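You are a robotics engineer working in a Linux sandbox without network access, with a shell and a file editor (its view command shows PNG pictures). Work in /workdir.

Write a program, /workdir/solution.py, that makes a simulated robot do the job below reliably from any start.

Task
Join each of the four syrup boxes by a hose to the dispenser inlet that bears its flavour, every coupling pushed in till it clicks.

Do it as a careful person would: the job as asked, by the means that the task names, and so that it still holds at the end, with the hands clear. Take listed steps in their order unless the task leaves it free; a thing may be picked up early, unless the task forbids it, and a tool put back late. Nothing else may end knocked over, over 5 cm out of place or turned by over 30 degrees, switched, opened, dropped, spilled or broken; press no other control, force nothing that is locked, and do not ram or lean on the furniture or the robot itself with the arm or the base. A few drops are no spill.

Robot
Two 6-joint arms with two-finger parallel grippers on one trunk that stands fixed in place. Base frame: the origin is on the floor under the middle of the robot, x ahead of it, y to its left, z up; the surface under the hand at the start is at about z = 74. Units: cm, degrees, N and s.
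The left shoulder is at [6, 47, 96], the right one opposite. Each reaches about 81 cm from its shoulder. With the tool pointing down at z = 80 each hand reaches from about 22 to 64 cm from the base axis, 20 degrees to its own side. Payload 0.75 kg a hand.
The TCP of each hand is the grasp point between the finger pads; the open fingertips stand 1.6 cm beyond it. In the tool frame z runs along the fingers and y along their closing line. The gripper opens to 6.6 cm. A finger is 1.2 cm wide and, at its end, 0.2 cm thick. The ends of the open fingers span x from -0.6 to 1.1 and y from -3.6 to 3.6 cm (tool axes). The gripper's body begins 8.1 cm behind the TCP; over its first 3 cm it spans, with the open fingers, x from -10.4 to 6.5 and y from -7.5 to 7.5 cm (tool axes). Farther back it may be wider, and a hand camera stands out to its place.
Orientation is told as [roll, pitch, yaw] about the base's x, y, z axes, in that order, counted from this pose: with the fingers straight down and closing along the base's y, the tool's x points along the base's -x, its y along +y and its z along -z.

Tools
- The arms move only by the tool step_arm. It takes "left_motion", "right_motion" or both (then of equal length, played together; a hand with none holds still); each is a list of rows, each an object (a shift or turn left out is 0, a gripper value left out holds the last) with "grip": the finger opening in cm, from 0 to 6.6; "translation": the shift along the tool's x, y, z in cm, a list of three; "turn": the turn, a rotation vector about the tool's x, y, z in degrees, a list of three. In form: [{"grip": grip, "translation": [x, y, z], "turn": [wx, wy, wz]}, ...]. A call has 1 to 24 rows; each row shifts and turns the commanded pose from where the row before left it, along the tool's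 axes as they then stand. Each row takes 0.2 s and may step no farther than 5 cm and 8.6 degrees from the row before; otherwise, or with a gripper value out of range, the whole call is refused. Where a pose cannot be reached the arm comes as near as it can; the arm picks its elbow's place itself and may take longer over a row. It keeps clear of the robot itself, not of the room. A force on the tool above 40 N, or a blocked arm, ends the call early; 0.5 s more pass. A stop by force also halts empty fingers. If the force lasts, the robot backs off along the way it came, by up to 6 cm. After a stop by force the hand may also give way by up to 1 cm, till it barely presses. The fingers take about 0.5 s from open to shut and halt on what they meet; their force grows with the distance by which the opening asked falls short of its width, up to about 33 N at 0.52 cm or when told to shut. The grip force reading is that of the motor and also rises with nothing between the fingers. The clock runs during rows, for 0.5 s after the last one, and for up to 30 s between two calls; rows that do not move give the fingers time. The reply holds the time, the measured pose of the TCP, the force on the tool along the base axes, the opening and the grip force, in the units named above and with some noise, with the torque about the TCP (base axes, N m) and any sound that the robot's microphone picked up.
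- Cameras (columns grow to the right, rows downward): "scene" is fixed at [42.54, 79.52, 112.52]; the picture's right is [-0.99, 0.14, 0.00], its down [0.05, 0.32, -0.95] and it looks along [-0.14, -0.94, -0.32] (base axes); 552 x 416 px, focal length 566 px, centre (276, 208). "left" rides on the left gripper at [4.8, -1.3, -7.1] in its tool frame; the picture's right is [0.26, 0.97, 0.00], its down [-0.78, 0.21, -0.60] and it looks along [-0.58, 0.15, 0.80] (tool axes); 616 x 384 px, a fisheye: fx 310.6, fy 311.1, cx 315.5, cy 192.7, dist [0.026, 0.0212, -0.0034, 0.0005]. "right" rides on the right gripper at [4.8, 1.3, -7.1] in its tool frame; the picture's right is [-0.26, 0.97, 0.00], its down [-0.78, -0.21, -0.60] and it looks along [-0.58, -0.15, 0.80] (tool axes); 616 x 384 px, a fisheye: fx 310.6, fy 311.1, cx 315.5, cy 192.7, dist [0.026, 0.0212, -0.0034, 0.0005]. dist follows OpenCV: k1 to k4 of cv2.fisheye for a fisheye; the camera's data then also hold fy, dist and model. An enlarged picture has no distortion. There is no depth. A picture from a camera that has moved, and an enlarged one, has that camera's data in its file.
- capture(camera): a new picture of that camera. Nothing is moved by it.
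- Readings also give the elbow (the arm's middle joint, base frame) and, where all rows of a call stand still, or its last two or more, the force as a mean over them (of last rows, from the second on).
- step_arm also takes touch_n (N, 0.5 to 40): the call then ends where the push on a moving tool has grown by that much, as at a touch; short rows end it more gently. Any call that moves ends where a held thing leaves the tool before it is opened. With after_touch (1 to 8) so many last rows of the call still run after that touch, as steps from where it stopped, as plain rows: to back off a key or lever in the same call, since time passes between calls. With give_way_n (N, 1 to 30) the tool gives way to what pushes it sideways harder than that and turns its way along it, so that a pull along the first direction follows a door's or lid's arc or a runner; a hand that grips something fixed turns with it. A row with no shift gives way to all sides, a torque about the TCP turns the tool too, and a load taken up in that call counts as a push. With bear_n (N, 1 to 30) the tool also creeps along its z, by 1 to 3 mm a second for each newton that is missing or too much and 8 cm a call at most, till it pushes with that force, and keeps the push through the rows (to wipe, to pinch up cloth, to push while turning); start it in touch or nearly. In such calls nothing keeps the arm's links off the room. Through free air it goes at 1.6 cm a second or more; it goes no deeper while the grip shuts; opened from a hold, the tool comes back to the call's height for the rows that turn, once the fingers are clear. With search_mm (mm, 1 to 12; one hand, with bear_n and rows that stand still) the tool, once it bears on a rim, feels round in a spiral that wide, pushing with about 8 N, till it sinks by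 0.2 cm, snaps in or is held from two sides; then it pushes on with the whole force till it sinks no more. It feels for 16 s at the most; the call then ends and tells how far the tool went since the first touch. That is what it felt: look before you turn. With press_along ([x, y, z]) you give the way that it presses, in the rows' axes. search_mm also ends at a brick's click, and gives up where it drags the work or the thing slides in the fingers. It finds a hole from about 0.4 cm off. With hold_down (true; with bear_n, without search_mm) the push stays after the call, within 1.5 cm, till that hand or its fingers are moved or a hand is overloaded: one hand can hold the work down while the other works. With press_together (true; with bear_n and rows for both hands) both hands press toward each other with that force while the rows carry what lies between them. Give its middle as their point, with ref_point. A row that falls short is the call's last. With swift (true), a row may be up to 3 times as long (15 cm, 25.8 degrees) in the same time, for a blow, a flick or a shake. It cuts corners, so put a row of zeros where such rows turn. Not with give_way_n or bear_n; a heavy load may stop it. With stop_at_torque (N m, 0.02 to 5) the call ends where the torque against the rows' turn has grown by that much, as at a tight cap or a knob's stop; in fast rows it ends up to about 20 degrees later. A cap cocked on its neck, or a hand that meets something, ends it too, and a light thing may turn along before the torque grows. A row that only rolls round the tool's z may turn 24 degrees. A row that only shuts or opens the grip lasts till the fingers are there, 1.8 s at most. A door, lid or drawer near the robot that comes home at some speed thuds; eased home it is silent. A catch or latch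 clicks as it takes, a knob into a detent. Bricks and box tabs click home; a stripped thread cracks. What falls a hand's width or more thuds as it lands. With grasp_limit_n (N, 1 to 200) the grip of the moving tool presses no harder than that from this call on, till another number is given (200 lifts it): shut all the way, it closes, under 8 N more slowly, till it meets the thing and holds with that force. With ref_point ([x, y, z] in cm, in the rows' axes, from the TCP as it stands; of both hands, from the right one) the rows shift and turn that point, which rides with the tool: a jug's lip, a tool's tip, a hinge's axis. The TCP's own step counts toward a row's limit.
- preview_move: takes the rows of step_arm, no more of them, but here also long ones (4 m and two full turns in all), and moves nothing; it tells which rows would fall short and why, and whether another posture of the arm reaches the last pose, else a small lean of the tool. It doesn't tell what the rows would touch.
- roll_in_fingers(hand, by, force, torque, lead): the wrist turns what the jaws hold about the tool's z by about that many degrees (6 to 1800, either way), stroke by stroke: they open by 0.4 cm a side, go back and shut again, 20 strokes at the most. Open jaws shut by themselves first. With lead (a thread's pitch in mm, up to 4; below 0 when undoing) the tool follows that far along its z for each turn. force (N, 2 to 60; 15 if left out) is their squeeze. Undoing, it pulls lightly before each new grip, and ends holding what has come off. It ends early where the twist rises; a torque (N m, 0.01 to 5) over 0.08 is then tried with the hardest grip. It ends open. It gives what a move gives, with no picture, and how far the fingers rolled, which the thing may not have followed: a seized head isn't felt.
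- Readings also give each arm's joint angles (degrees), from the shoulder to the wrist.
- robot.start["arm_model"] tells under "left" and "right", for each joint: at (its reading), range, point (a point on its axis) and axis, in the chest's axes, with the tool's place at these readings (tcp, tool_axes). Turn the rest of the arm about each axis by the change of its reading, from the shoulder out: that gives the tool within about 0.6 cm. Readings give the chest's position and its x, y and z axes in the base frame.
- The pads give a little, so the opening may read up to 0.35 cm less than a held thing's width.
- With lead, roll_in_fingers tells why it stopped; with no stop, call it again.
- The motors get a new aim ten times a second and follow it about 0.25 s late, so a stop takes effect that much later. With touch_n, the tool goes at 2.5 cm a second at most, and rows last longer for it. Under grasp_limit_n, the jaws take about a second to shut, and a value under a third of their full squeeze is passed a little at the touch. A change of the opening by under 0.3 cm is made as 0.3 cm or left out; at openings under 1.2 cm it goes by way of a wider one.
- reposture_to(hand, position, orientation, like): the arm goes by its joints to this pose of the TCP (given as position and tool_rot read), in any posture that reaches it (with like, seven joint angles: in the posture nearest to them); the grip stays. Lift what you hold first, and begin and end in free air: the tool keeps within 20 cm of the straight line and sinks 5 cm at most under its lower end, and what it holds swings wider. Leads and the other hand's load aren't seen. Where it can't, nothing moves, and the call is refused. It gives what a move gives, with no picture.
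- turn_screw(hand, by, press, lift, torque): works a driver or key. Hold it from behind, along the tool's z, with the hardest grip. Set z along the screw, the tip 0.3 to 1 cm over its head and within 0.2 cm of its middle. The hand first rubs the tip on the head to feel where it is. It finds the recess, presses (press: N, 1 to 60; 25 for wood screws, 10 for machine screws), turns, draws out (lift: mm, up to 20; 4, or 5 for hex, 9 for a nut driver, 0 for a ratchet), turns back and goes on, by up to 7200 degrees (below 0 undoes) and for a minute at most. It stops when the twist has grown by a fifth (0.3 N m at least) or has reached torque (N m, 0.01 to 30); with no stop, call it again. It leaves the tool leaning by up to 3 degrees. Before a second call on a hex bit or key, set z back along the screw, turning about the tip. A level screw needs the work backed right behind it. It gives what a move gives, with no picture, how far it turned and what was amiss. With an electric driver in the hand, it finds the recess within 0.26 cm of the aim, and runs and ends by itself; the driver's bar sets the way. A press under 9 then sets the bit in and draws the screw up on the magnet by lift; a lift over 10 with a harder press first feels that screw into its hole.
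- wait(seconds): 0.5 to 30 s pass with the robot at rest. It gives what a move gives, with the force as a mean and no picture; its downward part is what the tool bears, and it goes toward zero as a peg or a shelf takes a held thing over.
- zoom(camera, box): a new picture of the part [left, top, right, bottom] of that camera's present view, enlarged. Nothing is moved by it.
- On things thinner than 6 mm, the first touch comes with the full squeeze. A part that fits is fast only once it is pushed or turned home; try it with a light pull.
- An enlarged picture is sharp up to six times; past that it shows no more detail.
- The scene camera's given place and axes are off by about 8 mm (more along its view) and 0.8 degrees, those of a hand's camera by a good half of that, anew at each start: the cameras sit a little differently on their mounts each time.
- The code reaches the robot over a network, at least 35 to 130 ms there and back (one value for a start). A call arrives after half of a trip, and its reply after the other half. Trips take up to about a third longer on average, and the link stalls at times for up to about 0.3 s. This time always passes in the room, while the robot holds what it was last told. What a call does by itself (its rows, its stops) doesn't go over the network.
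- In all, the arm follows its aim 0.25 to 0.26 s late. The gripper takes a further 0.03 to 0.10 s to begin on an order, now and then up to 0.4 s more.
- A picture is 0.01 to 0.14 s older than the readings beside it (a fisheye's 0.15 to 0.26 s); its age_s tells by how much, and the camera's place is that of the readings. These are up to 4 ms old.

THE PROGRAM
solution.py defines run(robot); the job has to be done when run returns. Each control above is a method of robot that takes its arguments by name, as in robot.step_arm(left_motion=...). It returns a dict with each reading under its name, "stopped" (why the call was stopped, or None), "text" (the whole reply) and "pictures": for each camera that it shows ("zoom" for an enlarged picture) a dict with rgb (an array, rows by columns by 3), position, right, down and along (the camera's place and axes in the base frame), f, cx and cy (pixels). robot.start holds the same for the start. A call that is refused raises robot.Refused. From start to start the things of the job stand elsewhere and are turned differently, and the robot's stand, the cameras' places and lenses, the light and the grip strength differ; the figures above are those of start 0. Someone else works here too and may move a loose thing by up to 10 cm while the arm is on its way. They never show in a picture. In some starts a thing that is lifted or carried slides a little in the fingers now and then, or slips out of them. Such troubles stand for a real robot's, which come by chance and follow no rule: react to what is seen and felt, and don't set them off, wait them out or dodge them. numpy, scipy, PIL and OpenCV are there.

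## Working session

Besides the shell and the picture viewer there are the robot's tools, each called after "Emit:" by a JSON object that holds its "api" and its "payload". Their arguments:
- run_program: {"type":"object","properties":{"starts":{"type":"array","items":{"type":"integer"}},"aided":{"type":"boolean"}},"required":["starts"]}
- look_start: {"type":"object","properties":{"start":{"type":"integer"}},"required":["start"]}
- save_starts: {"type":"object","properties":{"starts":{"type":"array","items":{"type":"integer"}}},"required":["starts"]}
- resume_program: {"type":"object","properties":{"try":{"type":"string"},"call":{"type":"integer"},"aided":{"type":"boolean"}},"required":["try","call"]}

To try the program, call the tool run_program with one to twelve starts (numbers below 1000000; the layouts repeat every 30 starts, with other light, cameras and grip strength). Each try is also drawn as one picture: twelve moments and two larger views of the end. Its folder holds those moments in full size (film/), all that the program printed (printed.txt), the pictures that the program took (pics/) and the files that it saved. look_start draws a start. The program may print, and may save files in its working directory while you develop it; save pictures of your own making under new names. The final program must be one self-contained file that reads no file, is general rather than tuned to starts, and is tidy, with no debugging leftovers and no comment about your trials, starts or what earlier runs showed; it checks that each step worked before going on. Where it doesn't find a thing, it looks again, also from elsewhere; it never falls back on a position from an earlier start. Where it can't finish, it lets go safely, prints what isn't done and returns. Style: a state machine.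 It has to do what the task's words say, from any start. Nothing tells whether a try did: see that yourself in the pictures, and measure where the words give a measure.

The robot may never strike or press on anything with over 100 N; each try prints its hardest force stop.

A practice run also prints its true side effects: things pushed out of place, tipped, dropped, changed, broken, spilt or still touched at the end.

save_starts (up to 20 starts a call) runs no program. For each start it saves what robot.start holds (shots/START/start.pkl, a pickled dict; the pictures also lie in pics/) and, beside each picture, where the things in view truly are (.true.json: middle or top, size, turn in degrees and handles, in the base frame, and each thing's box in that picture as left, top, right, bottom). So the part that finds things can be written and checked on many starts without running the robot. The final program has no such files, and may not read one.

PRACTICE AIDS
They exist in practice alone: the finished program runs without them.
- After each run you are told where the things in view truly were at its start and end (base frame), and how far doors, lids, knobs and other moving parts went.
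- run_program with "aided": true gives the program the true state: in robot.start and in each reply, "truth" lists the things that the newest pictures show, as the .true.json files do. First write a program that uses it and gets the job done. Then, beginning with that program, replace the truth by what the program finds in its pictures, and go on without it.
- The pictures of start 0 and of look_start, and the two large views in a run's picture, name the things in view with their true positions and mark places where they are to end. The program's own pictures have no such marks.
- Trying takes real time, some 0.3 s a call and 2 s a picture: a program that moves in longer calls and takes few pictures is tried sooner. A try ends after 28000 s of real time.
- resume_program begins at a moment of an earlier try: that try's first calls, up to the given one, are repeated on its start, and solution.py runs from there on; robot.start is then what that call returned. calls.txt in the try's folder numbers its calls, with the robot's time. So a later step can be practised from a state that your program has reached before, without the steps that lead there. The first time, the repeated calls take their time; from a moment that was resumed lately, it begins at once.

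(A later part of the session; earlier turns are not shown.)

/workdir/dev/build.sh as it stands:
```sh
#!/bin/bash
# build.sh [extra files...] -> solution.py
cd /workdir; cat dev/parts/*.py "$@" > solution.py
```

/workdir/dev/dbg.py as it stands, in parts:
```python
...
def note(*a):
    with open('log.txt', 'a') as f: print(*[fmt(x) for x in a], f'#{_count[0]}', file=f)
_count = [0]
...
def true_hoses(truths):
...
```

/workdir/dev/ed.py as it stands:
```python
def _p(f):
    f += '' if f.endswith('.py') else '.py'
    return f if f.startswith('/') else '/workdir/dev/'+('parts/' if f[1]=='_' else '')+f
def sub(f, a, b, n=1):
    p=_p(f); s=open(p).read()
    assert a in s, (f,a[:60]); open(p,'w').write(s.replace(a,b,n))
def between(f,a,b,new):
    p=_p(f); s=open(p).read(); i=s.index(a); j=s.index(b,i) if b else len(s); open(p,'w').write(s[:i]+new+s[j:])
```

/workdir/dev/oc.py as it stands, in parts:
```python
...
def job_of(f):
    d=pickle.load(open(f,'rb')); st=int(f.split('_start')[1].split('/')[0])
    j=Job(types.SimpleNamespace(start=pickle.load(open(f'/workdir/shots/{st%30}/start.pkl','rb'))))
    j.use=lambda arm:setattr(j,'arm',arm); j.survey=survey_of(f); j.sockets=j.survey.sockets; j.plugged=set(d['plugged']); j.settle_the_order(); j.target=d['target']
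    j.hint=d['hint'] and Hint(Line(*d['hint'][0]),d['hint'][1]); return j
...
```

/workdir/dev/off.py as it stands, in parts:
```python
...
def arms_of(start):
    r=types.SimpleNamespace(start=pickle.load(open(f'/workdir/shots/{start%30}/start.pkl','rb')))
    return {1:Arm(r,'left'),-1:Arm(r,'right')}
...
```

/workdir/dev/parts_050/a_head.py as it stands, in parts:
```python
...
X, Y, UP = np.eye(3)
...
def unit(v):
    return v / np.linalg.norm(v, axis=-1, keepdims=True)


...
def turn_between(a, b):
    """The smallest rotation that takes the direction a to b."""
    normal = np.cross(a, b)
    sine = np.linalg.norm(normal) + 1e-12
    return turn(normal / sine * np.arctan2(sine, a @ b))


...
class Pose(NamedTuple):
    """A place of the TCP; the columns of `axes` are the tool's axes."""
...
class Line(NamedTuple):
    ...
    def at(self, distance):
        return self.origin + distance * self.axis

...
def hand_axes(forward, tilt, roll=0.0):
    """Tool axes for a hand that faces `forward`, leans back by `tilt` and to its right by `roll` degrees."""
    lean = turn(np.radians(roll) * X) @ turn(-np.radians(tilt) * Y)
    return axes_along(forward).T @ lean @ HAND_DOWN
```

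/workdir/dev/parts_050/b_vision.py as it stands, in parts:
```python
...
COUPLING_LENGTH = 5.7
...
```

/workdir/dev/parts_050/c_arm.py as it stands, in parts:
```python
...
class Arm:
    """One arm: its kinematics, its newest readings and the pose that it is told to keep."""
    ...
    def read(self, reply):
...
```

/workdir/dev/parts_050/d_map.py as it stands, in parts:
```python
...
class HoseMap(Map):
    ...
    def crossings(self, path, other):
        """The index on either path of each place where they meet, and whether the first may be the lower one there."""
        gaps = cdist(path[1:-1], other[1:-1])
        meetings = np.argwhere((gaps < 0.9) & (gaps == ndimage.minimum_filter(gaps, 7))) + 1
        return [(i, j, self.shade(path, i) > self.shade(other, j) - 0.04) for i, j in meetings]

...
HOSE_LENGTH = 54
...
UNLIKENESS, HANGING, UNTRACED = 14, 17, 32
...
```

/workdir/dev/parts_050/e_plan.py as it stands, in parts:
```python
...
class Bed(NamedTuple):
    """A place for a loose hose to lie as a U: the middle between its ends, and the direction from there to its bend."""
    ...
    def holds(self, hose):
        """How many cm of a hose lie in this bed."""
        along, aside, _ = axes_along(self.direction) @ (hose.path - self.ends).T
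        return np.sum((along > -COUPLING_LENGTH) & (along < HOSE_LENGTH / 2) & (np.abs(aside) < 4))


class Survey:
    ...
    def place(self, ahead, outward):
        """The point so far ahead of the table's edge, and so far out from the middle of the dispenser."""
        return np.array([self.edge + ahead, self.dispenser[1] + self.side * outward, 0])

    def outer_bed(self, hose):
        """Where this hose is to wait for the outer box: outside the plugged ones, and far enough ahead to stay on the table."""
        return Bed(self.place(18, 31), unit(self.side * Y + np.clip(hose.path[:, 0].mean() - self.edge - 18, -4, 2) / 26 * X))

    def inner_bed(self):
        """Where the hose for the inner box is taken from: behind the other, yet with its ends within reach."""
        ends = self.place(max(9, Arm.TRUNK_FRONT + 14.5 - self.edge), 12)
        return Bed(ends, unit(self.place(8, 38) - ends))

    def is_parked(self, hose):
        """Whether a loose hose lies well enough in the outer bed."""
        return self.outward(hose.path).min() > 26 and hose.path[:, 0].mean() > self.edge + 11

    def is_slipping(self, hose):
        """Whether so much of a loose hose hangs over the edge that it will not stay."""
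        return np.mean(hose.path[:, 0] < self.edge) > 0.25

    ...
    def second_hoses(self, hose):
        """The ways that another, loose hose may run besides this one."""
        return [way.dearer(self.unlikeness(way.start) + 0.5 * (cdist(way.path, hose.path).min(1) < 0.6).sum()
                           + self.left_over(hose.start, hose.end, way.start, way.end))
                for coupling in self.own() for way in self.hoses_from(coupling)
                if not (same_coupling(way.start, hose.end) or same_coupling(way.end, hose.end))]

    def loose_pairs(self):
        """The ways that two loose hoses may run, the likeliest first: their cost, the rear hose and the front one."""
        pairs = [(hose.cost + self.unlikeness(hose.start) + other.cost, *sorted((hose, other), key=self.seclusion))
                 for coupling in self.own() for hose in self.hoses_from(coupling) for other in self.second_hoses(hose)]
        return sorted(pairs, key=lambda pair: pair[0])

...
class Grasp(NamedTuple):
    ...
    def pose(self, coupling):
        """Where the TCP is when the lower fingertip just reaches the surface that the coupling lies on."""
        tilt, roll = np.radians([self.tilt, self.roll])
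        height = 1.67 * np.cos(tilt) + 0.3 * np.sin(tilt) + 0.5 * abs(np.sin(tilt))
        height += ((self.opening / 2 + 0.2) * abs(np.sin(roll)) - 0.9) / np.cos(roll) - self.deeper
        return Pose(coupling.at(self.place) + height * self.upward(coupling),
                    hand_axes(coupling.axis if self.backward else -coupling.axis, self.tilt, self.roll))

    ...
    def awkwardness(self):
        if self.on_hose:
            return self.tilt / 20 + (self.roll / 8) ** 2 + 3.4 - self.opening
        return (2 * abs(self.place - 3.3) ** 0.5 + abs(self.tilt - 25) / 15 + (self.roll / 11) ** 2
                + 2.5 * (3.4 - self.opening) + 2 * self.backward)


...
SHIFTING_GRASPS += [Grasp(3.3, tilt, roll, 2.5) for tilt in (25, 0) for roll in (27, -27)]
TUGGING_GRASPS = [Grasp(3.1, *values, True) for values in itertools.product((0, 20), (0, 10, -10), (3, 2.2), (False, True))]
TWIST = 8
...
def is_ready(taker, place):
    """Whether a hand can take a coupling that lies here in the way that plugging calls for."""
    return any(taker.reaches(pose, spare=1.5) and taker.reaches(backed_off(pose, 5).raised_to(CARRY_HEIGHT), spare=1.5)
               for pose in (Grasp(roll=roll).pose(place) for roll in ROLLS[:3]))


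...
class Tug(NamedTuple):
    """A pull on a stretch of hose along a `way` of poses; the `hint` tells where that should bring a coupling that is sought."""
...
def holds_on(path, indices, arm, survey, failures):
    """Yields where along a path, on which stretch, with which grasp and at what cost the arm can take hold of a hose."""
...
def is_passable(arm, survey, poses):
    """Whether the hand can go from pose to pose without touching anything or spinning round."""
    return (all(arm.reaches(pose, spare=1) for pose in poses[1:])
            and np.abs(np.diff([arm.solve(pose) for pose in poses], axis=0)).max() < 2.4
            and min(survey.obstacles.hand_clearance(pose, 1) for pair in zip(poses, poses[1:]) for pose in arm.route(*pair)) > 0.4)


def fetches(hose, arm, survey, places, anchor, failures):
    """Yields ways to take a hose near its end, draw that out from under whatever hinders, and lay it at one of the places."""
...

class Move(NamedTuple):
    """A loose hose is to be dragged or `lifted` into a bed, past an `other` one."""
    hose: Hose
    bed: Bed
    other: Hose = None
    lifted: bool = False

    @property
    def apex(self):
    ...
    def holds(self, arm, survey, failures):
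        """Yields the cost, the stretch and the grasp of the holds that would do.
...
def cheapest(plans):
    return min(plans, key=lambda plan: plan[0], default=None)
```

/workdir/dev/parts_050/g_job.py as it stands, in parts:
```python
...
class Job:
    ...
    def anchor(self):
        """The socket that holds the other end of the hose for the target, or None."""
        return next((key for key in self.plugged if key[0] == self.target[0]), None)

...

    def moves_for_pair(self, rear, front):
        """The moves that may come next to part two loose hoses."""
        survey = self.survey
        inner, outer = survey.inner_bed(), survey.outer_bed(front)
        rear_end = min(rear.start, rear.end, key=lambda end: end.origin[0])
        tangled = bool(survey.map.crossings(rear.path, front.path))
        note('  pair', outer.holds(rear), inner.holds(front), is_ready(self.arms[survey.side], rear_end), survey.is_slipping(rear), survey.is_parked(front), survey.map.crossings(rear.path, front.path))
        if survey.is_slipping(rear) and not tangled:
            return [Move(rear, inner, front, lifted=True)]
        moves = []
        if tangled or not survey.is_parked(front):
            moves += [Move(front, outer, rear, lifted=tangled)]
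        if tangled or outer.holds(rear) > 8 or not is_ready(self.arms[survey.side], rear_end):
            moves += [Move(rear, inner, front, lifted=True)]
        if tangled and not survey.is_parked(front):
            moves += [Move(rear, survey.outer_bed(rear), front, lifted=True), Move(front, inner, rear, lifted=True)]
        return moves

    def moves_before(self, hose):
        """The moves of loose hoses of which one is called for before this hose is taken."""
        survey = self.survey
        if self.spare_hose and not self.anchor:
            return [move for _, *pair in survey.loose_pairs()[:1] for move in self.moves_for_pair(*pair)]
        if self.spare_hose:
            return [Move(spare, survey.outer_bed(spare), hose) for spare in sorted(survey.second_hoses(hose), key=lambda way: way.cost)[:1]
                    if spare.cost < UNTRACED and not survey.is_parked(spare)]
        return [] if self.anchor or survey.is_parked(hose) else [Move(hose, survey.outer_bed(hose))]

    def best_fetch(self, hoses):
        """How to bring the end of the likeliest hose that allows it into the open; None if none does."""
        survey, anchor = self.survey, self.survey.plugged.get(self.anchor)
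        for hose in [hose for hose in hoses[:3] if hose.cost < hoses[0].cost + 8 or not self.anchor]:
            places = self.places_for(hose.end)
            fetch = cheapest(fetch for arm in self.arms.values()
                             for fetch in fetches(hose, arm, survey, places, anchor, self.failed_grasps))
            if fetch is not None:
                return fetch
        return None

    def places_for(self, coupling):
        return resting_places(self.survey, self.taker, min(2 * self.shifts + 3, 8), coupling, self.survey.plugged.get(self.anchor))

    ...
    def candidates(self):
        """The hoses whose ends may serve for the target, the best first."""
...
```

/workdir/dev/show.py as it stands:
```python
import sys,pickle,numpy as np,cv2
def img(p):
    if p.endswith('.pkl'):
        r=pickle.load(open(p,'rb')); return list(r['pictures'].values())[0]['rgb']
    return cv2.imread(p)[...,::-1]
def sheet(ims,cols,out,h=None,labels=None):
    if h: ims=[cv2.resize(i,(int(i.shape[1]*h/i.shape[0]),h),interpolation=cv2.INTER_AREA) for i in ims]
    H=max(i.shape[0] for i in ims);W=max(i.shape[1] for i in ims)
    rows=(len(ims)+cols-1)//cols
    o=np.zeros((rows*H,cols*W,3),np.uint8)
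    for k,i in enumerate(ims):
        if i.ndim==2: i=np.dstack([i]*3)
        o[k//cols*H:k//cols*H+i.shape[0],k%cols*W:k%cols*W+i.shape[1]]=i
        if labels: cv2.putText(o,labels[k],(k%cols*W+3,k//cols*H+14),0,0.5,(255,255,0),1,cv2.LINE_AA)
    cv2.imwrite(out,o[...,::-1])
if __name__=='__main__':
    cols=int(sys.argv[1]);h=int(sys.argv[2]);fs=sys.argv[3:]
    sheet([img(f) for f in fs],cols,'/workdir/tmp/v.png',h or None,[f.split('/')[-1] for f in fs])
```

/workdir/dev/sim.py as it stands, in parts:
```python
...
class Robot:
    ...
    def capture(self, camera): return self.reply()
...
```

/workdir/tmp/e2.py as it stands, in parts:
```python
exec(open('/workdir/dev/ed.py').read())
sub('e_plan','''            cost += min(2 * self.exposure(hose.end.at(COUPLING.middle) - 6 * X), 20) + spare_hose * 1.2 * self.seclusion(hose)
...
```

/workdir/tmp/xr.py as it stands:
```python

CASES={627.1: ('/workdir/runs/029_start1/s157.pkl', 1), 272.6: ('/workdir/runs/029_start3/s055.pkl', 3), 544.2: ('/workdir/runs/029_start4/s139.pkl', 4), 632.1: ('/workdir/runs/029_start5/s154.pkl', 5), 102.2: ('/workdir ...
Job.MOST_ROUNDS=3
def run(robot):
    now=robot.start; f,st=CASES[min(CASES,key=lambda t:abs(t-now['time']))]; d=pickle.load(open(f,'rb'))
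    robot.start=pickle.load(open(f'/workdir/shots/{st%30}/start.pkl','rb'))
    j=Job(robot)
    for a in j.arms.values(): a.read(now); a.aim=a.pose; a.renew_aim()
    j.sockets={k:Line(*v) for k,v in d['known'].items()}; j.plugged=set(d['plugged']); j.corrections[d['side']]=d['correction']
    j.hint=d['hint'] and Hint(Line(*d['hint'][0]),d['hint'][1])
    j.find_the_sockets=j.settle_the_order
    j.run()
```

```bash
cd /workdir; export OMP_NUM_THREADS=1 OPENBLAS_NUM_THREADS=1; cat > tmp/e1.py <<'EOF'
exec(open('/workdir/dev/ed.py').read())
between('e_plan','    def inner_bed(self):','    def is_parked','''    def inner_bed(self):
        """Where the hose for the inner box is taken from: clear of the outer bed, and with its ends within reach."""
        ends = self.place(max(12, Arm.TRUNK_FRONT + 14.5 - self.edge), 5)
        return Bed(ends, unit(self.place(10, 31) - ends))

''')
between('g_job','    def moves_for_pair','    def best_fetch','''    def moves_for_pair(self, rear, front):
        """The moves of which one comes next to part two loose hoses.

        Hoses that are woven together only part when one is lifted, which is done away from the table's edge.
        """
        survey = self.survey
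        inner, outer = survey.inner_bed(), survey.outer_bed(front)
        tangled = bool(survey.map.crossings(rear.path, front.path))
        within_reach = is_ready(self.arms[survey.side], min(rear.start, rear.end, key=lambda end: end.origin[0]))
        note('  pair', outer.holds(rear), inner.holds(front), within_reach, survey.is_slipping(rear), survey.is_parked(front), survey.map.crossings(rear.path, front.path))
        if survey.is_slipping(rear):
            return [Move(rear, inner, front)]
        if not survey.is_parked(front):
            return [Move(front, outer, rear)]
        if tangled:
            return [Move(rear, inner, front, lifted=True)] + [Move(front, inner, rear, lifted=True)] * survey.is_parked(rear)
        return [Move(rear, inner, front)] * (outer.holds(rear) > 8 or not within_reach)

    def moves_before(self, hose):
        """The moves of loose hoses of which one is called for before this hose is taken."""
        survey = self.survey
        if self.spare_hose and not self.anchor:
            return [move for _, *pair in survey.loose_pairs()[:1] for move in self.moves_for_pair(*pair)]
        if self.spare_hose:
            spares = sorted(survey.second_hoses(hose), key=lambda way: way.cost)[:1]
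            return [Move(spare, survey.outer_bed(spare), hose, lifted=bool(survey.map.crossings(spare.path, hose.path)))
                    for spare in spares if spare.cost < UNTRACED and not survey.is_parked(spare)]
        return [] if self.anchor or survey.is_parked(hose) else [Move(hose, survey.outer_bed(hose))]

''')
sub('e_plan','return self.outward(hose.path).min() > 26 and hose.path[:, 0].mean() > self.edge + 11','return bool(self.outward(hose.path).min() > 26 and hose.path[:, 0].mean() > self.edge + 11)')
sub('g_job','(outer.holds(rear) > 8 or not within_reach)','bool(outer.holds(rear) > 8 or not within_reach)')
sub('e_plan','''class Move(NamedTuple):''','''def hauls(hose, arm, survey, anchor, failures):
    """Yields ways to bring up the end of a plugged hose that hangs over the edge.

    The hand takes the hose at the edge, raises it over the plug, which drags the end onto the table, and lays it down outward.
    """
    rear, outward = anchor.at(COUPLING_LENGTH), survey.side * np.cross(anchor.axis, UP)
    for i, stretch, grasp, cost in holds_on(hose.path, range(len(hose.path) - 3, 15, -1), arm, survey, failures):
        start, way = grasp.pose(stretch), []
        for back, aside, up, swing in HAUL:
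            direction = anchor.axis * np.cos(np.radians(swing)) + outward * np.sin(np.radians(swing))
            axes = turn_between(-stretch.axis, direction) @ start.axes
            way.append(Pose(rear + (i + 1) * (back * anchor.axis + aside * outward + up * UP), axes))
        if is_passable(arm, survey, [start] + way):
            yield Tug(hose.cost + cost + len(hose.path) - i, arm, stretch, grasp, way)


# Back from the plug, outward and up, as shares of the hose's length to the hand; and how far outward the hose leaves the hand.
HAUL = [(0.7, 0.05, 0.4, 15), (0.25, 0.12, 0.72, 55), (-0.2, 0.15, 0.68, 90), (0, 0.55, 0.5, 90), (0.3, 0.75, -0.05, 70)]


class Move(NamedTuple):''')
sub('g_job','''            places = self.places_for(hose.end)
            fetch = cheapest(fetch for arm in self.arms.values()
                             for fetch in fetches(hose, arm, survey, places, anchor, self.failed_grasps))
''','''            if anchor and hose.path[-1, 0] < survey.edge and len(hose.path) < 0.65 * HOSE_LENGTH:
                fetch = cheapest(hauls(hose, self.arms[survey.side], survey, anchor, self.failed_grasps))
            else:
                places = self.places_for(hose.end)
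                fetch = cheapest(fetch for arm in self.arms.values()
                                 for fetch in fetches(hose, arm, survey, places, anchor, self.failed_grasps))
''')
EOF
python3 tmp/e1.py; dev/build.sh dev/dbg.py; cat dev/off.py; python3 dev/oc.py 047s37:92 047s37:105 048s49:62 048s43:75 048s44:139 048s44:146 048s44:129 048s43:33
```

```text
import glob,json,os,sys,pickle,types,time
exec(''.join(open(f).read() for f in sorted(glob.glob('/workdir/dev/parts/*.py'))))
_d=open('/workdir/dev/dbg.py').read()
exec(_d.split('_locate, _refine')[0]); exec('def truth_marks'+_d.split('def truth_marks')[1].split('_truths = []')[0])
note=lambda *a: print(*[fmt(x) for x in a])
def keep(what,*a):
    if what=='ends': _kept['ends']=a[1]
sys.path.insert(0,'/workdir/dev')
from show import sheet
def load(f):
    d=json.load(open(f.replace('.png','.json'))); d['rgb']=cv2.imread(f)[...,::-1].copy(); return Picture(d)
def views_of(f, h):
    out=[]
    for v in pickle.load(open(f,'rb'))[h]:
        p=Picture(v['data']); pose=Pose(*v['pose']); p.eye-=pose.axes@v['error']; p.leave_out(Fingers(v['opening']),pose); out.append(p)
    return out
def survey_of(f):
    d=pickle.load(open(f,'rb')); P=[]
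    for st in d['pictures']:
        p=Picture.__new__(Picture); p.__dict__.update(st); p.rgb=cv2.imdecode(st['rgb'],1); p.clear=np.unpackbits(st['clear'])[:p.rgb[...,0].size].reshape(p.rgb.shape[:2]).astype(bool)
        p.log=np.log(cv2.GaussianBlur(p.rgb.astype('f4'), (0, 0), 0.8) + 15); P.append(p)
    known={k:Line(*v) for k,v in d['known'].items()} or find_sockets(socket_map(P))
    s=Survey(d['side'],P,d.get('correction',np.eye(3)),known,[k for k in d['plugged'] if k in known]); s.d=d; return s
def arms_of(start):
    r=types.SimpleNamespace(start=pickle.load(open(f'/workdir/shots/{start%30}/start.pkl','rb')))
    return {1:Arm(r,'left'),-1:Arm(r,'right')}
def picture_of(st):
    p=Picture.__new__(Picture); p.__dict__.update(st); p.rgb=cv2.imdecode(st['rgb'],1); p.clear=np.unpackbits(st['clear'])[:p.rgb[...,0].size].reshape(p.rgb.shape[:2]).astype(bool)
    p.log=np.log(cv2.GaussianBlur(p.rgb.astype('f4'), (0, 0), 0.8) + 15); return p
047s37:92   ends 14.9@[-10.84 -16.4 ] 36.8@[ 53.82 -10.82] 39.8@[37.44 16.32] 39.9@[ 54.21 -14.19] tug 23.3 top 19 3s
047s37:105   ends 13.2@[-10.37 -14.  ] 37.6@[21.3  -4.81] 38.0@[ 54.42 -10.69] 39.1@[ 54.5  -14.58] tug 21.6 top 19 3s
048s49:62   ends 22.9@[-16.67 -21.84] 32.8@[ 21.14 -55.05] 41.9@[ 18.71 -22.6 ] 44.4@[ 40.38 -55.27] no coupling can be grasped 2s
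048s43:75   ends 34.2@[ 17.6  -65.48] 42.5@[-13.23 -37.3 ] 63.8@[ 17.41 -36.51] 64.0@[ 49.33 -17.76] no coupling can be grasped 2s
048s44:139   ends 31.7@[-17.32 -29.95] 32.4@[ 39.75 -30.42] 47.8@[ 29.75 -33.47] 48.0@[ 24.95 -32.02] no coupling can be grasped 1s
048s44:146   ends 29.7@[-17.29 -29.03] 32.7@[ 40.15 -29.98] 46.7@[ 29.95 -32.62] 48.4@[ 24.95 -31.58] no coupling can be grasped 1s
048s44:129   ends 13.6@[ 27.12 -45.15] 17.6@[ -8.73 -25.36] 23.5@[ 49.68 -34.98] 37.9@[49.78 -4.55] 0s
048s43:33   ends 55.2@[ 19.22 -41.51] 65.5@[ 16.18 -38.34] 65.9@[ 37.65 -42.31] 68.0@[ 32.85 -41.31]   pair 9 0 False False True [(np.int64(18), np.int64(36), np.True_), (np.int64(25), np.int64(29), np.True_)] tug 12.0 top 31 4s
```

View /workdir/tmp/v.png

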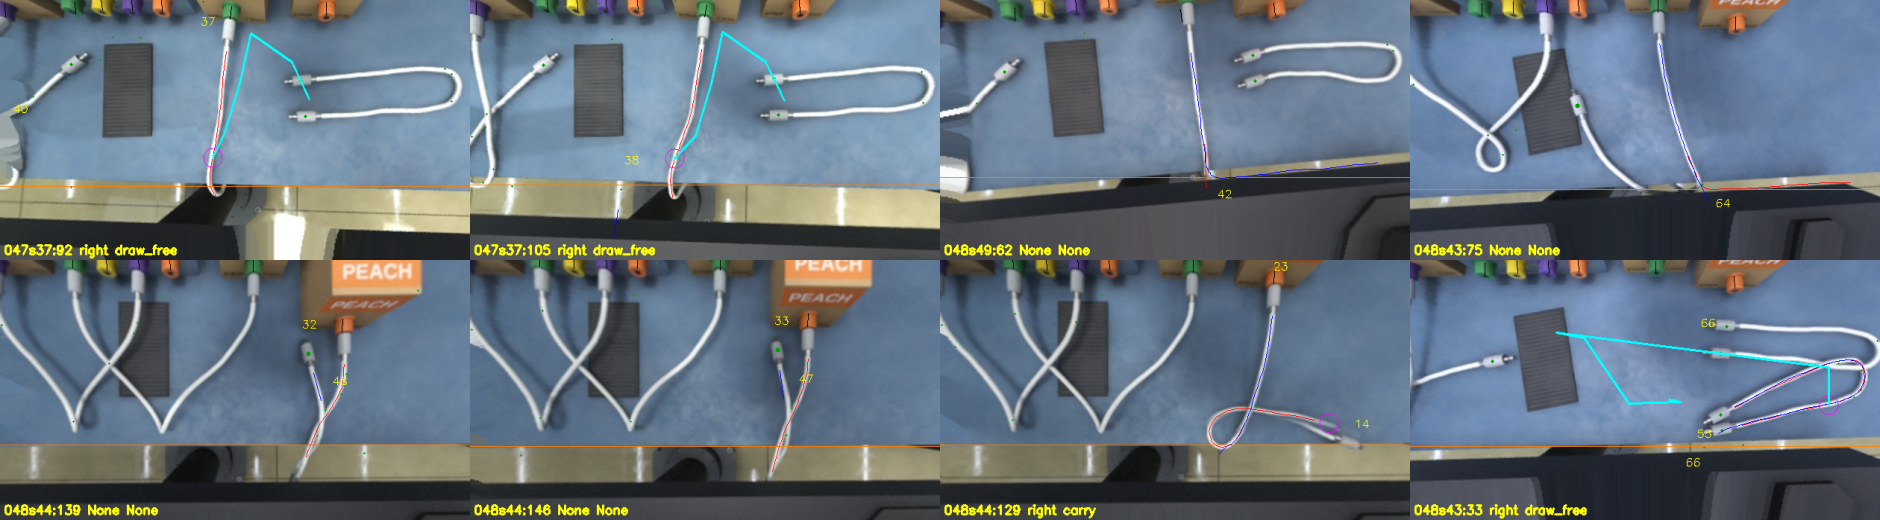

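```bash
cd /workdir; export OMP_NUM_THREADS=1 OPENBLAS_NUM_THREADS=1; cat > tmp/e1.py <<'EOF'
exec(open('/workdir/dev/ed.py').read())
sub('e_plan',"itertools.product((0, 20), (0, 10, -10), (3, 2.2), (False, True))]","itertools.product((0, 20, -15, -28), (0, 10, -10), (3, 2.2), (False, True))]")
sub('e_plan',"return self.tilt / 20 + (self.roll / 8) ** 2","return abs(self.tilt - 5) / 12 + (self.roll / 8) ** 2")
sub('e_plan',"""        if is_passable(arm, survey, [start] + way):
            yield Tug(hose.cost + cost + len(hose.path) - i,""","""        if is_passable(arm, survey, [start] + way):
            yield Tug(hose.cost + cost + 2 * (len(hose.path) - i),""")
sub('e_plan',"""            axes = turn_between(-stretch.axis, direction) @ start.axes
""","""            axes = hand_axes(-direction if grasp.backward else direction, grasp.tilt * (1 - swing / 90))
""")
EOF
python3 tmp/e1.py; cat > tmp/q.py <<'EOF'
exec(open('/workdir/dev/oc.py').read().split('def one')[0])
print(np.degrees(arms_of(7)[1].limits))
for a in ('047_start37/s092','048_start49/s062','048_start43/s075'):
    j=job_of(f'/workdir/runs/{a}.pkl'); s=j.survey; h=[h for h in j.candidates() if h.path[-1,0]<s.edge and len(h.path)<35][0]; print(s.edge,len(h.path),h.path[-1])
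    arm=j.arms[s.side]
    for i,st,g,c in holds_on(h.path,range(len(h.path)-3,15,-1),arm,s,[]): print(i,st.at(3.1),g.tilt,g.backward,round(c,1))
    for t in hauls(h,arm,s,s.plugged[j.anchor],[]): print('haul',t.cost,t.stretch.at(3.1),t.grasp.tilt,t.grasp.backward)
EOF
python3 tmp/q.py
```

```text
[[-175.  175.]
 [-104.   70.]
 [   2.  178.]
 [-175.  175.]
 [-105.  126.]
 [-175.  175.]]
  ends 14.9@[-10.84 -16.4 ] 36.8@[ 53.82 -10.82] 39.8@[37.44 16.32] 39.9@[ 54.21 -14.19]
21.703348114783203 27 [ 20.11 -16.4   74.7 ]
24 [ 21.8  -15.38  74.9 ] -28 True 12.5
23 [ 22.8  -15.28  74.9 ] -15 True 5.5
22 [ 23.79 -15.3   74.9 ] -15 True 2.1
21 [ 24.78 -15.44  74.9 ] 20 False 1.6
21 [ 24.78 -15.44  74.9 ] -15 True 2.1
20 [ 25.77 -15.64  74.9 ] 20 False 1.6
20 [ 25.77 -15.64  74.9 ] -15 True 2.1
19 [ 26.75 -15.84  74.9 ] 20 False 1.6
19 [ 26.75 -15.84  74.9 ] 0 True 0.8
18 [ 27.73 -16.03  74.9 ] 20 False 1.6
18 [ 27.73 -16.03  74.9 ] 0 True 0.8
17 [ 28.71 -16.23  74.9 ] 0 False 0.8
17 [ 28.71 -16.23  74.9 ] 0 True 0.8
16 [ 29.7  -16.37  74.9 ] 0 False 0.8
16 [ 29.7  -16.37  74.9 ] 0 True 0.8
haul 33.45455512578641 [ 21.8  -15.38  74.9 ] -28 True
haul 28.39568709155586 [ 22.8  -15.28  74.9 ] -15 True
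haul 26.98245287938104 [ 23.79 -15.3   74.9 ] -15 True
haul 28.971786270570615 [ 24.78 -15.44  74.9 ] -15 True
haul 30.971786270570615 [ 25.77 -15.64  74.9 ] -15 True
haul 31.72178633017526 [ 26.75 -15.84  74.9 ] 0 True
haul 33.72178633017526 [ 27.73 -16.03  74.9 ] 0 True
haul 35.72178633017526 [ 28.71 -16.23  74.9 ] 0 True
haul 37.72178633017526 [ 29.7  -16.37  74.9 ] 0 True
  ends 22.9@[-16.67 -21.84] 32.8@[ 21.14 -55.05] 41.9@[ 18.71 -22.6 ] 44.4@[ 40.38 -55.27]
18.002847437659824 25 [ 16.13 -21.84  74.7 ]
19 [ 21.13 -21.76  74.9 ] -28 True 11.2
18 [ 22.12 -21.72  74.9 ] -28 True 9.6
17 [ 23.11 -21.56  74.9 ] -15 True 2.1
16 [ 24.09 -21.35  74.9 ] -15 True 2.4
haul 46.08167135181148 [ 21.13 -21.76  74.9 ] -28 True
haul 46.523600147782 [ 22.12 -21.72  74.9 ] -28 True
haul 41.05447798712659 [ 23.11 -21.56  74.9 ] -15 True
haul 43.31969123824048 [ 24.09 -21.35  74.9 ] -15 True
  ends 34.2@[ 17.6  -65.48] 42.5@[-13.23 -37.3 ] 63.8@[ 17.41 -36.51] 64.0@[ 49.33 -17.76]
16.500489684964045 30 [ 14.73 -37.3   74.7 ]
22 [ 21.11 -34.47  74.9 ] -28 True 4.7
21 [ 22.02 -34.05  74.9 ] -28 True 3.2
20 [ 22.91 -33.58  74.9 ] -15 True 3.6
19 [ 23.84 -33.23  74.9 ] -15 True 2.1
18 [ 24.79 -32.92  74.9 ] -15 True 2.1
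17 [ 25.74 -32.61  74.9 ] -15 True 2.1
16 [ 26.69 -32.3   74.9 ] 0 True 0.8
haul 63.204362731724146 [ 21.11 -34.47  74.9 ] -28 True
haul 63.641862731724146 [ 22.02 -34.05  74.9 ] -28 True
haul 66.1210292394451 [ 22.91 -33.58  74.9 ] -15 True
haul 66.5585292394451 [ 23.84 -33.23  74.9 ] -15 True
haul 68.5585292394451 [ 24.79 -32.92  74.9 ] -15 True
haul 70.5585292394451 [ 25.74 -32.61  74.9 ] -15 True
haul 71.30852929904974 [ 26.69 -32.3   74.9 ] 0 True
```

```bash
cd /workdir; export OMP_NUM_THREADS=1 OPENBLAS_NUM_THREADS=1; python3 dev/mkres.py 3 047s37:92 048s49:62; cat > tmp/film.py <<'EOF'

_keep = keep
def keep(what, *a):
    if what == 'pull':
        arm, count, n = a
        if count % 3 == 0 or count == n - 1:
            r = arm.robot.capture(camera='scene'); cv2.imwrite(f'f{_count[0]:03d}_{count:02d}.jpg', r['pictures']['scene']['rgb'][..., ::-1])
            note('  film', count, arm.pose.position, [np.round(h, 0).tolist() for h in true_hoses([r.get('truth')]) if any(c[1] * arm.side > 0 for c in h)])
    _keep(what, *a)
EOF
dev/build.sh dev/dbg.py tmp/xr.py tmp/film.py; cat tmp/arr.py
```

```text
047_start37 436 s092
048_start49 293 s062

_choose = Job.choose
def _ch(self):
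    s = self.survey; hard = any(m.lifted for m in self.moves_before(None))
    nxt = _choose(self) if hard or self.drags else None
    if nxt is not None and self.after_pick == self.draw_free: return nxt
    self.order.remove(self.target); self.order = [k for k in self.order[:1] if k[1] == 'box']; self.start_afresh()
    if not self.order: return None
    return self.look
_ch.__name__ = 'choose'; Job.choose = _ch
```

Emit:
{"api": "resume_program", "payload": {"try": "047_start37", "call": 436, "aided": true}}

```text
start 37: the program ran to its end; ended at 842 s after 225 calls; force stops 0; side effects: none; picture: runs/051_start37/film.png
truly, at the start (base frame, cm): syrup hose middle [27.2, 29.0, 74.5]; hose coupling middle [29.0, 13.0, 74.9], turned -162.0 degrees; hose coupling middle [35.1, 14.9, 74.9], turned -163.0 degrees; syrup hose middle [44.4, 26.8, 74.5]; hose coupling middle [40.0, 11.3, 74.9], turned 174.0 degrees; hose coupling middle [46.3, 10.8, 74.9], turned 172.0 degrees; syrup hose middle [30.3, -30.5, 74.5]; hose coupling middle [27.3, -14.7, 74.9], turned 178.0 degrees; hose coupling middle [33.7, -14.8, 74.9], turned 177.0 degrees; syrup hose middle [41.0, -30.0, 74.5]; hose coupling middle [39.5, -14.0, 74.9], turned 173.0 degrees; hose coupling middle [45.9, -14.7, 74.9], turned 172.0 degrees; drip mat middle [39.3, 0.7, 74.2], turned -87.0 degrees; mint syrup box middle [61.8, -19.7, 79.7], turned -95.0 degrees; peach syrup box middle [62.5, -34.4, 79.7], turned -90.0 degrees; syrup dispenser middle [62.9, 0.0, 89.0], turned -90.0 degrees
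truly, at the end (base frame, cm): syrup hose middle [32.7, 19.9, 75.2]; hose coupling middle [48.7, 19.2, 78.2], turned -90.0 degrees; hose coupling middle [43.8, 10.1, 74.9], turned -140.0 degrees; syrup hose middle [43.3, 45.0, 74.5]; hose coupling middle [36.9, 29.8, 74.9], turned -14.0 degrees; hose coupling middle [44.2, 29.0, 74.9], turned -11.0 degrees; syrup hose middle [33.8, -10.5, 77.5]; hose coupling middle [48.7, -18.6, 78.2], turned 69.0 degrees; hose coupling middle [37.6, 9.3, 74.9], turned 162.0 degrees; syrup hose middle [39.2, -47.0, 74.5]; hose coupling middle [31.1, -32.2, 74.9], turned 15.0 degrees; hose coupling middle [41.2, -30.7, 74.9], turned 7.0 degrees; lemon syrup box middle [60.7, 33.1, 79.7], turned -92.0 degrees; peach syrup box middle [62.5, -34.4, 79.7], turned -90.0 degrees
rounds 4 setbacks 2 plugged 2
Not done: no coupling has clicked into the lemon box.
Not done: no coupling has clicked into the lemon inlet.
Not done: no coupling has clicked into the grape inlet.
Not done: no coupling has clicked into the mint inlet.
Not done: no coupling has clicked into the peach box.
Not done: no coupling has clicked into the peach inlet.
```

```bash
cd /workdir; export OMP_NUM_THREADS=1 OPENBLAS_NUM_THREADS=1; grep -v '   down' runs/051_start37/log.txt | cut -c1-220 | head -90; ls runs/051_start37/*.jpg | tr '\n' ' ' | sed 's/runs.051_start37.//g'
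```

```text
[603] settle_the_order #0
[603] look #0
  camera right [ 0.78  0.03 -0.46] 1.00 #1
  survey s002 #2
[620] choose #2
  ends 12.8@[-10.39 -16.72] 35.1@[ 15.16 -39.33] 37.4@[ 54.42 -10.66] 38.5@[34.49 19.19] #2
  target ('mint', 'inlet') {('left', 25): np.float64(0.2), ('left', 35): np.float64(0.0), ('right', 25): np.float64(3.1), ('right', 35): np.float64(2.2)} #2
  plan 0.00 right L([ 20.49 -15.65  74.9 ] [ 1.   -0.03  0.  ]) Grasp(place=3.1, tilt=-15, roll=0, opening=3, backward=True, on_hose=True, deeper=0) draw_free  #2
  judge  #2
[620] go_to_coupling #3
  above 0 0 [ 5.4 -1.8  0. ] 0.46 #3
  stretch [0.02 0.6  0.  ] 0.85 #4
[628] pick #5
  stretch [0.04 0.24 0.  ] 0.86 #5
  opening 0.60 #6
[640] draw_free #6
  squeeze 26.00 0.60 #6
  film 0 [ 28.94 -17.1   76.52] [[[49.0, -19.0, 78.0], [26.0, -18.0, 44.0]], [[35.0, -32.0, 75.0], [41.0, -31.0, 75.0]]] #6
  film 3 [ 30.73 -17.24  80.81] [[[49.0, -19.0, 78.0], [26.0, -17.0, 47.0]], [[35.0, -32.0, 75.0], [41.0, -31.0, 75.0]]] #6
  film 6 [ 32.81 -18.27  85.03] [[[49.0, -19.0, 78.0], [23.0, -17.0, 52.0]], [[35.0, -32.0, 75.0], [41.0, -31.0, 75.0]]] #6
  film 9 [ 35.63 -18.92  88.09] [[[49.0, -19.0, 78.0], [21.0, -17.0, 56.0]], [[35.0, -32.0, 75.0], [41.0, -31.0, 75.0]]] #6
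  film 12 [ 38.47 -19.46  90.5 ] [[[49.0, -19.0, 78.0], [19.0, -18.0, 60.0]], [[35.0, -32.0, 75.0], [41.0, -31.0, 75.0]]] #6
  film 15 [ 41.08 -20.33  92.43] [[[49.0, -19.0, 78.0], [19.0, -18.0, 64.0]], [[35.0, -32.0, 75.0], [41.0, -31.0, 75.0]]] #6
  film 18 [ 43.57 -21.26  94.35] [[[49.0, -19.0, 78.0], [19.0, -18.0, 68.0]], [[35.0, -32.0, 75.0], [41.0, -31.0, 75.0]]] #6
  film 21 [ 46.13 -21.74  94.56] [[[49.0, -19.0, 78.0], [20.0, -19.0, 71.0]], [[35.0, -32.0, 75.0], [41.0, -31.0, 75.0]]] #6
  film 24 [ 48.9  -21.76  94.17] [[[49.0, -19.0, 78.0], [20.0, -20.0, 73.0]], [[35.0, -32.0, 75.0], [41.0, -31.0, 75.0]]] #6
SETBACK draw_free the hose is caught #6
[668] release #6
[669] look #6
  survey s007 #7
[677] choose #7
  ends 16.1@[ -9.5  -21.43] 37.1@[ 54.07 -10.66] 38.5@[ 28.45 -16.56] 38.6@[37.89 16.08] #7
  target ('mint', 'inlet') {('left', 25): np.float64(0.2), ('left', 35): np.float64(0.0), ('right', 25): np.float64(3.0), ('right', 35): np.float64(2.0)} #7
  plan 0.00 right L([ 20.66 -20.29  74.9 ] [0.84 0.54 0.  ]) Grasp(place=3.1, tilt=-28, roll=0, opening=3, backward=True, on_hose=True, deeper=0) draw_free  #7
  judge  #7
[677] go_to_coupling #8
  above 0 0 [ 4.2 -1.2  0. ] 0.51 #8
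  stretch [-0.43  0.68  0.  ] 0.95 #9
[687] pick #10
  stretch [-0.07  0.19  0.  ] 0.96 #10
  opening 0.48 #11
[697] draw_free #11
  squeeze 3.20 0.60 #11
  film 0 [ 26.78 -19.52  76.38] [[[49.0, -19.0, 78.0], [28.0, -20.0, 44.0]], [[35.0, -32.0, 75.0], [41.0, -31.0, 75.0]]] #11
  film 3 [ 28.8  -18.63  81.09] [[[49.0, -19.0, 78.0], [23.0, -20.0, 48.0]], [[35.0, -32.0, 75.0], [41.0, -31.0, 75.0]]] #11
  film 6 [ 31.   -18.71  85.81] [[[49.0, -19.0, 78.0], [21.0, -19.0, 53.0]], [[35.0, -32.0, 75.0], [41.0, -31.0, 75.0]]] #11
  film 9 [ 33.57 -18.72  88.42] [[[49.0, -19.0, 78.0], [20.0, -18.0, 57.0]], [[35.0, -32.0, 75.0], [41.0, -31.0, 75.0]]] #11
  film 12 [ 36.16 -19.26  90.07] [[[49.0, -19.0, 78.0], [19.0, -17.0, 60.0]], [[35.0, -32.0, 75.0], [41.0, -31.0, 75.0]]] #11
  film 15 [ 38.42 -19.74  91.77] [[[49.0, -19.0, 78.0], [19.0, -17.0, 64.0]], [[35.0, -32.0, 75.0], [41.0, -31.0, 75.0]]] #11
  film 18 [ 40.8  -20.66  93.61] [[[49.0, -19.0, 78.0], [20.0, -17.0, 67.0]], [[35.0, -32.0, 75.0], [41.0, -31.0, 75.0]]] #11
  film 21 [ 43.43 -21.56  95.07] [[[49.0, -19.0, 78.0], [20.0, -18.0, 71.0]], [[35.0, -32.0, 75.0], [41.0, -31.0, 75.0]]] #11
  film 24 [ 45.88 -21.7   94.89] [[[49.0, -19.0, 78.0], [21.0, -19.0, 73.0]], [[35.0, -32.0, 75.0], [41.0, -31.0, 75.0]]] #11
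  film 27 [ 48.6  -22.15  94.59] [[[49.0, -19.0, 78.0], [27.0, -13.0, 75.0]], [[35.0, -32.0, 75.0], [41.0, -31.0, 75.0]]] #11
  film 30 [ 51.   -22.82  94.06] [[[49.0, -19.0, 78.0], [35.0, -7.0, 75.0]], [[35.0, -32.0, 75.0], [41.0, -31.0, 75.0]]] #11
  film 33 [ 52.56 -24.85  92.52] [[[49.0, -19.0, 78.0], [36.0, -8.0, 75.0]], [[35.0, -32.0, 75.0], [41.0, -31.0, 75.0]]] #11
  film 36 [ 50.52 -28.24  91.33] [[[49.0, -19.0, 78.0], [37.0, -9.0, 75.0]], [[35.0, -32.0, 75.0], [41.0, -31.0, 75.0]]] #11
  film 39 [ 47.29 -31.97  89.68] [[[49.0, -19.0, 78.0], [38.0, -11.0, 75.0]], [[35.0, -32.0, 75.0], [41.0, -31.0, 75.0]]] #11
  film 42 [ 45.34 -33.49  86.11] [[[49.0, -19.0, 78.0], [39.0, -10.0, 75.0]], [[35.0, -32.0, 75.0], [41.0, -31.0, 75.0]]] #11
  film 45 [ 42.94 -34.93  81.95] [[[49.0, -19.0, 78.0], [40.0, -10.0, 75.0]], [[35.0, -32.0, 75.0], [41.0, -31.0, 75.0]]] #11
  film 48 [ 39.66 -36.21  77.43] [[[49.0, -19.0, 78.0], [41.0, -11.0, 75.0]], [[31.0, -32.0, 75.0], [41.0, -31.0, 75.0]]] #11
[747] release #11
[750] look #11
  survey s012 #12
[760] choose #12
  ends 16.4@[40.23 -7.08] 40.9@[ 49.22 -18.84] 43.2@[ 36.64 -58.67] 48.7@[ 43.09 -18.13] #12
  target ('mint', 'inlet') {('left', 25): np.float64(0.2), ('left', 35): np.float64(0.0), ('right', 25): np.float64(3.0), ('right', 35): np.float64(2.0)} #12
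  plan 0.00 right L([41.01 -4.18 74.9 ] [-0.26 -0.97  0.  ]) Grasp(place=2.9, tilt=25, roll=0, opening=3.4, backward=False, on_hose=False, deeper=0) carry  #12
  judge true 0.5  #12
[760] go_to_coupling #13
  above 0 0 [ 0.6 -0.8  0. ] 0.58 #13
  lying [-1.13  1.15 -0.47] [-0.19 -0.98  0.03] 0.91 #15
[771] pick #15
  lying [ 0.16 -0.06  0.03] [-0.19 -0.98  0.04] 0.90 #16
  opening 1.66 #16
[784] carry #16
  fit L([51.43  6.69 76.73] [ 1.   -0.03 -0.04]) 0.86 #17
  spot [-0.06 -0.14  0.  ] L([51.43  6.69 76.73] [ 1.   -0.03 -0.04]) #17
  held L([-2.43 -0.02  2.01] [ 0.93  0.   -0.36]) 0.80 #19
  guess [ 1.43  1.51 -1.47] #19
  roll None place 2.99 tilt 21.26 #19
SETBACK carry the coupling cannot be plugged in as it lies in the fingers #19
[795] put_down #19
  rest 1.33 L([39.17 11.89 74.9 ] [-0.42 -0.91  0.  ]) -18 #19
  laid [-0.15  0.04  0.24] #19
[807] release #19
[810] look #19
[810] finish #19
  camera left [-0.53  0.3   1.13] 1.00 #20
  survey s021 #21
  survey s023 #23
d001_loc_C.jpg d003_map.jpg d004_above.jpg d005_above.jpg d006_above.jpg d008_map.jpg d009_above.jpg d010_above.jpg d011_above.jpg d013_map.jpg d014_above.jpg d015_loc_C.jpg d016_loc_C.jpg d017_loc_S.jpg d018_ref_C.jpg d019_loc_C.jpg d020_loc_C.jpg d022_map.jpg d024_map.jpg f006_00.jpg f006_03.jpg f006_06.jpg f006_09.jpg f006_12.jpg f006_15.jpg f006_18.jpg f006_21.jpg f006_24.jpg f011_00.jpg f011_03.jpg f011_06.jpg f011_09.jpg f011_12.jpg f011_15.jpg f011_18.jpg f011_21.jpg f011_24.jpg f011_27.jpg f011_30.jpg f011_33.jpg f011_36.jpg f011_39.jpg f011_42.jpg f011_45.jpg f011_48.jpg 
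```

```bash
cd /workdir; export OMP_NUM_THREADS=1 OPENBLAS_NUM_THREADS=1; grep '   down' runs/051_start37/log.txt | sed -n 6,36p | cut -c1-60 | tr '\n' ';'; echo; cat > tmp/q.py <<'EOF'
import glob,re,numpy as np,collections
D=collections.defaultdict(list)
for f in sorted(glob.glob('/workdir/runs/04[3-8]_start*/log.txt')):
    amended={1:0,-1:0}; side=None
    for l in open(f):
        if l.startswith('  target'): side=1 if ('lemon' in l or 'grape' in l) else -1
        if l.startswith('  plan'): arm=1 if ' left ' in l else -1; hose='on_hose=True' in l
        m=re.match(r'  above \S+ \S+ \[(.*?)\] (\S+)',l)
        if m:
            o=np.array(m.group(1).split(),float)[:2]; D[(arm==side,amended[side]>0,hose)].append((*o,float(m.group(2))))
        if l.startswith('[') and ' pick' in l and not hose: amended[side]+=1
for k,v in sorted(D.items()):
    v=np.array(v); n=np.linalg.norm(v[:,:2],axis=1); print('same,amended,hose',k,len(v),np.percentile(n,[50,75,90,97]).round(1),np.percentile(v[:,2],[3,10,50]).round(2))
EOF
python3 tmp/q.py; python3 - <<'EOF'
import cv2,numpy as np
T=[cv2.imread(f'/workdir/runs/051_start37/{n}.jpg') for n in ('d004_above','d009_above')]
U=[cv2.imread(f'/workdir/runs/051_start37/f011_{n:02d}.jpg')[60:360,60:460] for n in (24,33,48)]
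cv2.imwrite('/workdir/tmp/v.png',np.hstack([cv2.resize(t,(300,300)) for t in T]+U))
EOF
```

```text
   down [-0.04 -0.    0.18] [-2.1 -3.3  3.5] #6;   down [-0.03  0.01  0.18] [-2.9 -6.2 10.8] #6;   down 25.70 -3.41 0.60 #6;   down 25.90 -4.84 0.60 #6;   down 26.20 -5.38 0.60 #6;   down 25.50 -3.95 0.60 #6;   down 26.00 -3.41 0.60 #6;   down 25.60 -5.23 0.60 #6;   down 25.80 -4.60 0.60 #6;   down 25.90 -4.09 0.60 #6;   down 25.20 -3.94 0.60 #6;   down 26.20 -4.54 0.60 #6;   down 26.30 -5.13 0.60 #6;   down 26.00 -5.08 0.60 #6;   down 25.60 -6.08 0.60 #6;   down 25.80 -6.04 0.60 #6;   down 25.90 -4.60 0.60 #6;   down 25.80 -6.06 0.60 #6;   down 26.30 -7.30 0.60 #6;   down 26.30 -7.74 0.60 #6;   down 26.20 -7.26 0.60 #6;   down 25.50 -8.00 0.60 #6;   down 25.60 -9.30 0.60 #6;   down 25.50 -10.46 0.60 #6;   down 25.90 -9.48 0.60 #6;   down 25.80 -11.17 0.60 #6;   down 25.70 -12.53 0.60 #6;   down [-0.02 -0.15  1.99] [ 2.8  2.7 -0.1] #11;   down [-0.01  0.07  1.75] [-0.3  0.3  2. ] #11;   down [0.06 0.08 1.33] [1.  0.1 2.5] #11;   down [-0.01 -0.08  0.71] [1. 1. 2.] #11;Traceback (most recent call last):
  File "/workdir/tmp/q.py", line 10, in <module>
    o=np.array(m.group(1).split(),float)[:2]; D[(arm==side,amended[side]>0,hose)].append((*o,float(m.group(2))))
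                                                           ~~~~~~~^^^^^^
KeyError: None
```

View /workdir/tmp/v.png

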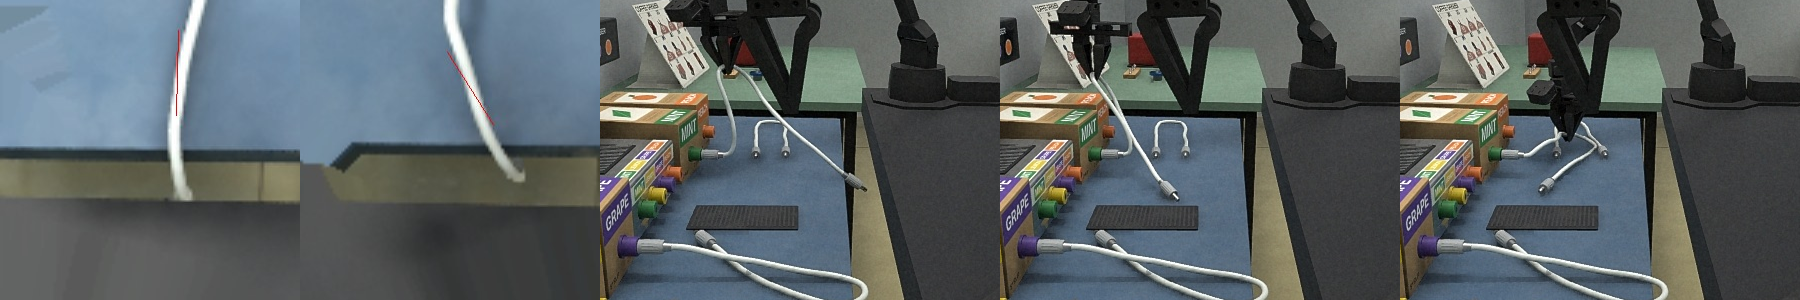

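```bash
cd /workdir; export OMP_NUM_THREADS=1 OPENBLAS_NUM_THREADS=1; sed -i 's/04\[3-8\]/04[4-8]/; s/if l.startswith(.  target.)/if l.startswith("  target") or l.startswith("  plan") and side is None/' tmp/q.py; python3 tmp/q.py; grep -h '  squeeze' runs/04[4-9]*/log.txt runs/05*/log.txt | awk '{print int($2), $3}' | sort -n | uniq -c | tr '\n' ';'
```

```text
same,amended,hose (False, False, True) 2 [2.8 3.2 3.5 3.6] [0.74 0.75 0.78]
same,amended,hose (False, True, False) 74 [1.  1.6 2.2 3.9] [0.49 0.59 0.8 ]
same,amended,hose (False, True, True) 27 [1.4 1.9 2.3 2.8] [0.6  0.71 0.82]
same,amended,hose (True, False, False) 73 [0.8 1.4 2.2 3.1] [0.59 0.64 0.84]
same,amended,hose (True, False, True) 34 [1.2 2.  2.4 2.8] [0.87 0.91 0.96]
same,amended,hose (True, True, False) 183 [1.3 2.2 4.  5.9] [0.28 0.5  0.82]
same,amended,hose (True, True, True) 135 [1.2 1.8 2.7 4. ] [0.37 0.42 0.79]
      1 2 0.68;      2 2 0.70;      1 3 0.43;      1 3 0.49;      1 3 0.60;      2 3 0.62;      1 3 0.67;      1 3 0.68;      3 3 0.70;      1 3 0.71;      1 4 0.35;      1 4 0.47;      2 4 0.51;      1 4 0.55;      4 4 0.62;      1 4 0.65;      5 4 0.66;      7 4 0.68;      2 4 0.69;      6 4 0.70;      1 4 0.72;      1 4 0.75;      1 5 0.32;      1 5 0.36;      1 5 0.37;      1 5 0.48;      1 5 0.49;      1 5 0.53;      2 5 0.54;      2 5 0.58;      4 5 0.59;      1 5 0.60;      1 5 0.61;      4 5 0.62;      1 5 0.63;      2 5 0.64;      2 5 0.65;      4 5 0.66;      1 5 0.67;      7 5 0.68;      6 5 0.70;      1 5 0.73;      1 6 0.68;      1 12 0.66;      1 12 0.75;      2 13 0.62;      1 13 0.63;      4 13 0.65;      3 13 0.66;      2 14 0.65;      1 14 0.66;      1 15 0.63;      2 15 0.64;      2 15 0.65;      1 15 0.67;      1 16 0.63;      2 16 0.65;      1 17 0.61;      1 17 0.64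;      2 18 0.62;      1 18 0.63;      1 18 0.65;      1 19 0.59;      1 19 0.61;      1 19 0.62;      1 19 0.65;      2 20 0.62;      2 20 0.63;      1 20 0.64;      2 20 0.65;      1 20 0.67;      1 21 0.59;      2 21 0.60;      2 21 0.62;      1 21 0.65;      1 21 0.72;      1 22 0.60;      1 22 0.61;      1 22 0.62;      2 22 0.63;      1 23 0.59;      1 23 0.60;      2 23 0.62;      1 23 0.63;      1 24 0.61;      2 24 0.62;      1 24 0.63;      1 25 0.61;      5 25 0.62;      2 26 0.59;      2 26 0.60;      5 26 0.61;      5 26 0.63;      2 26 0.65;      1 26 0.80;      1 27 0.59;      5 27 0.61;      2 27 0.62;      1 27 0.63;      3 27 0.66;      2 28 0.59;      1 28 0.60;      4 28 0.61;      7 28 0.62;      3 28 0.63;      2 29 0.60;      4 29 0.61;      3 29 0.62;      1 33 0.60;
```

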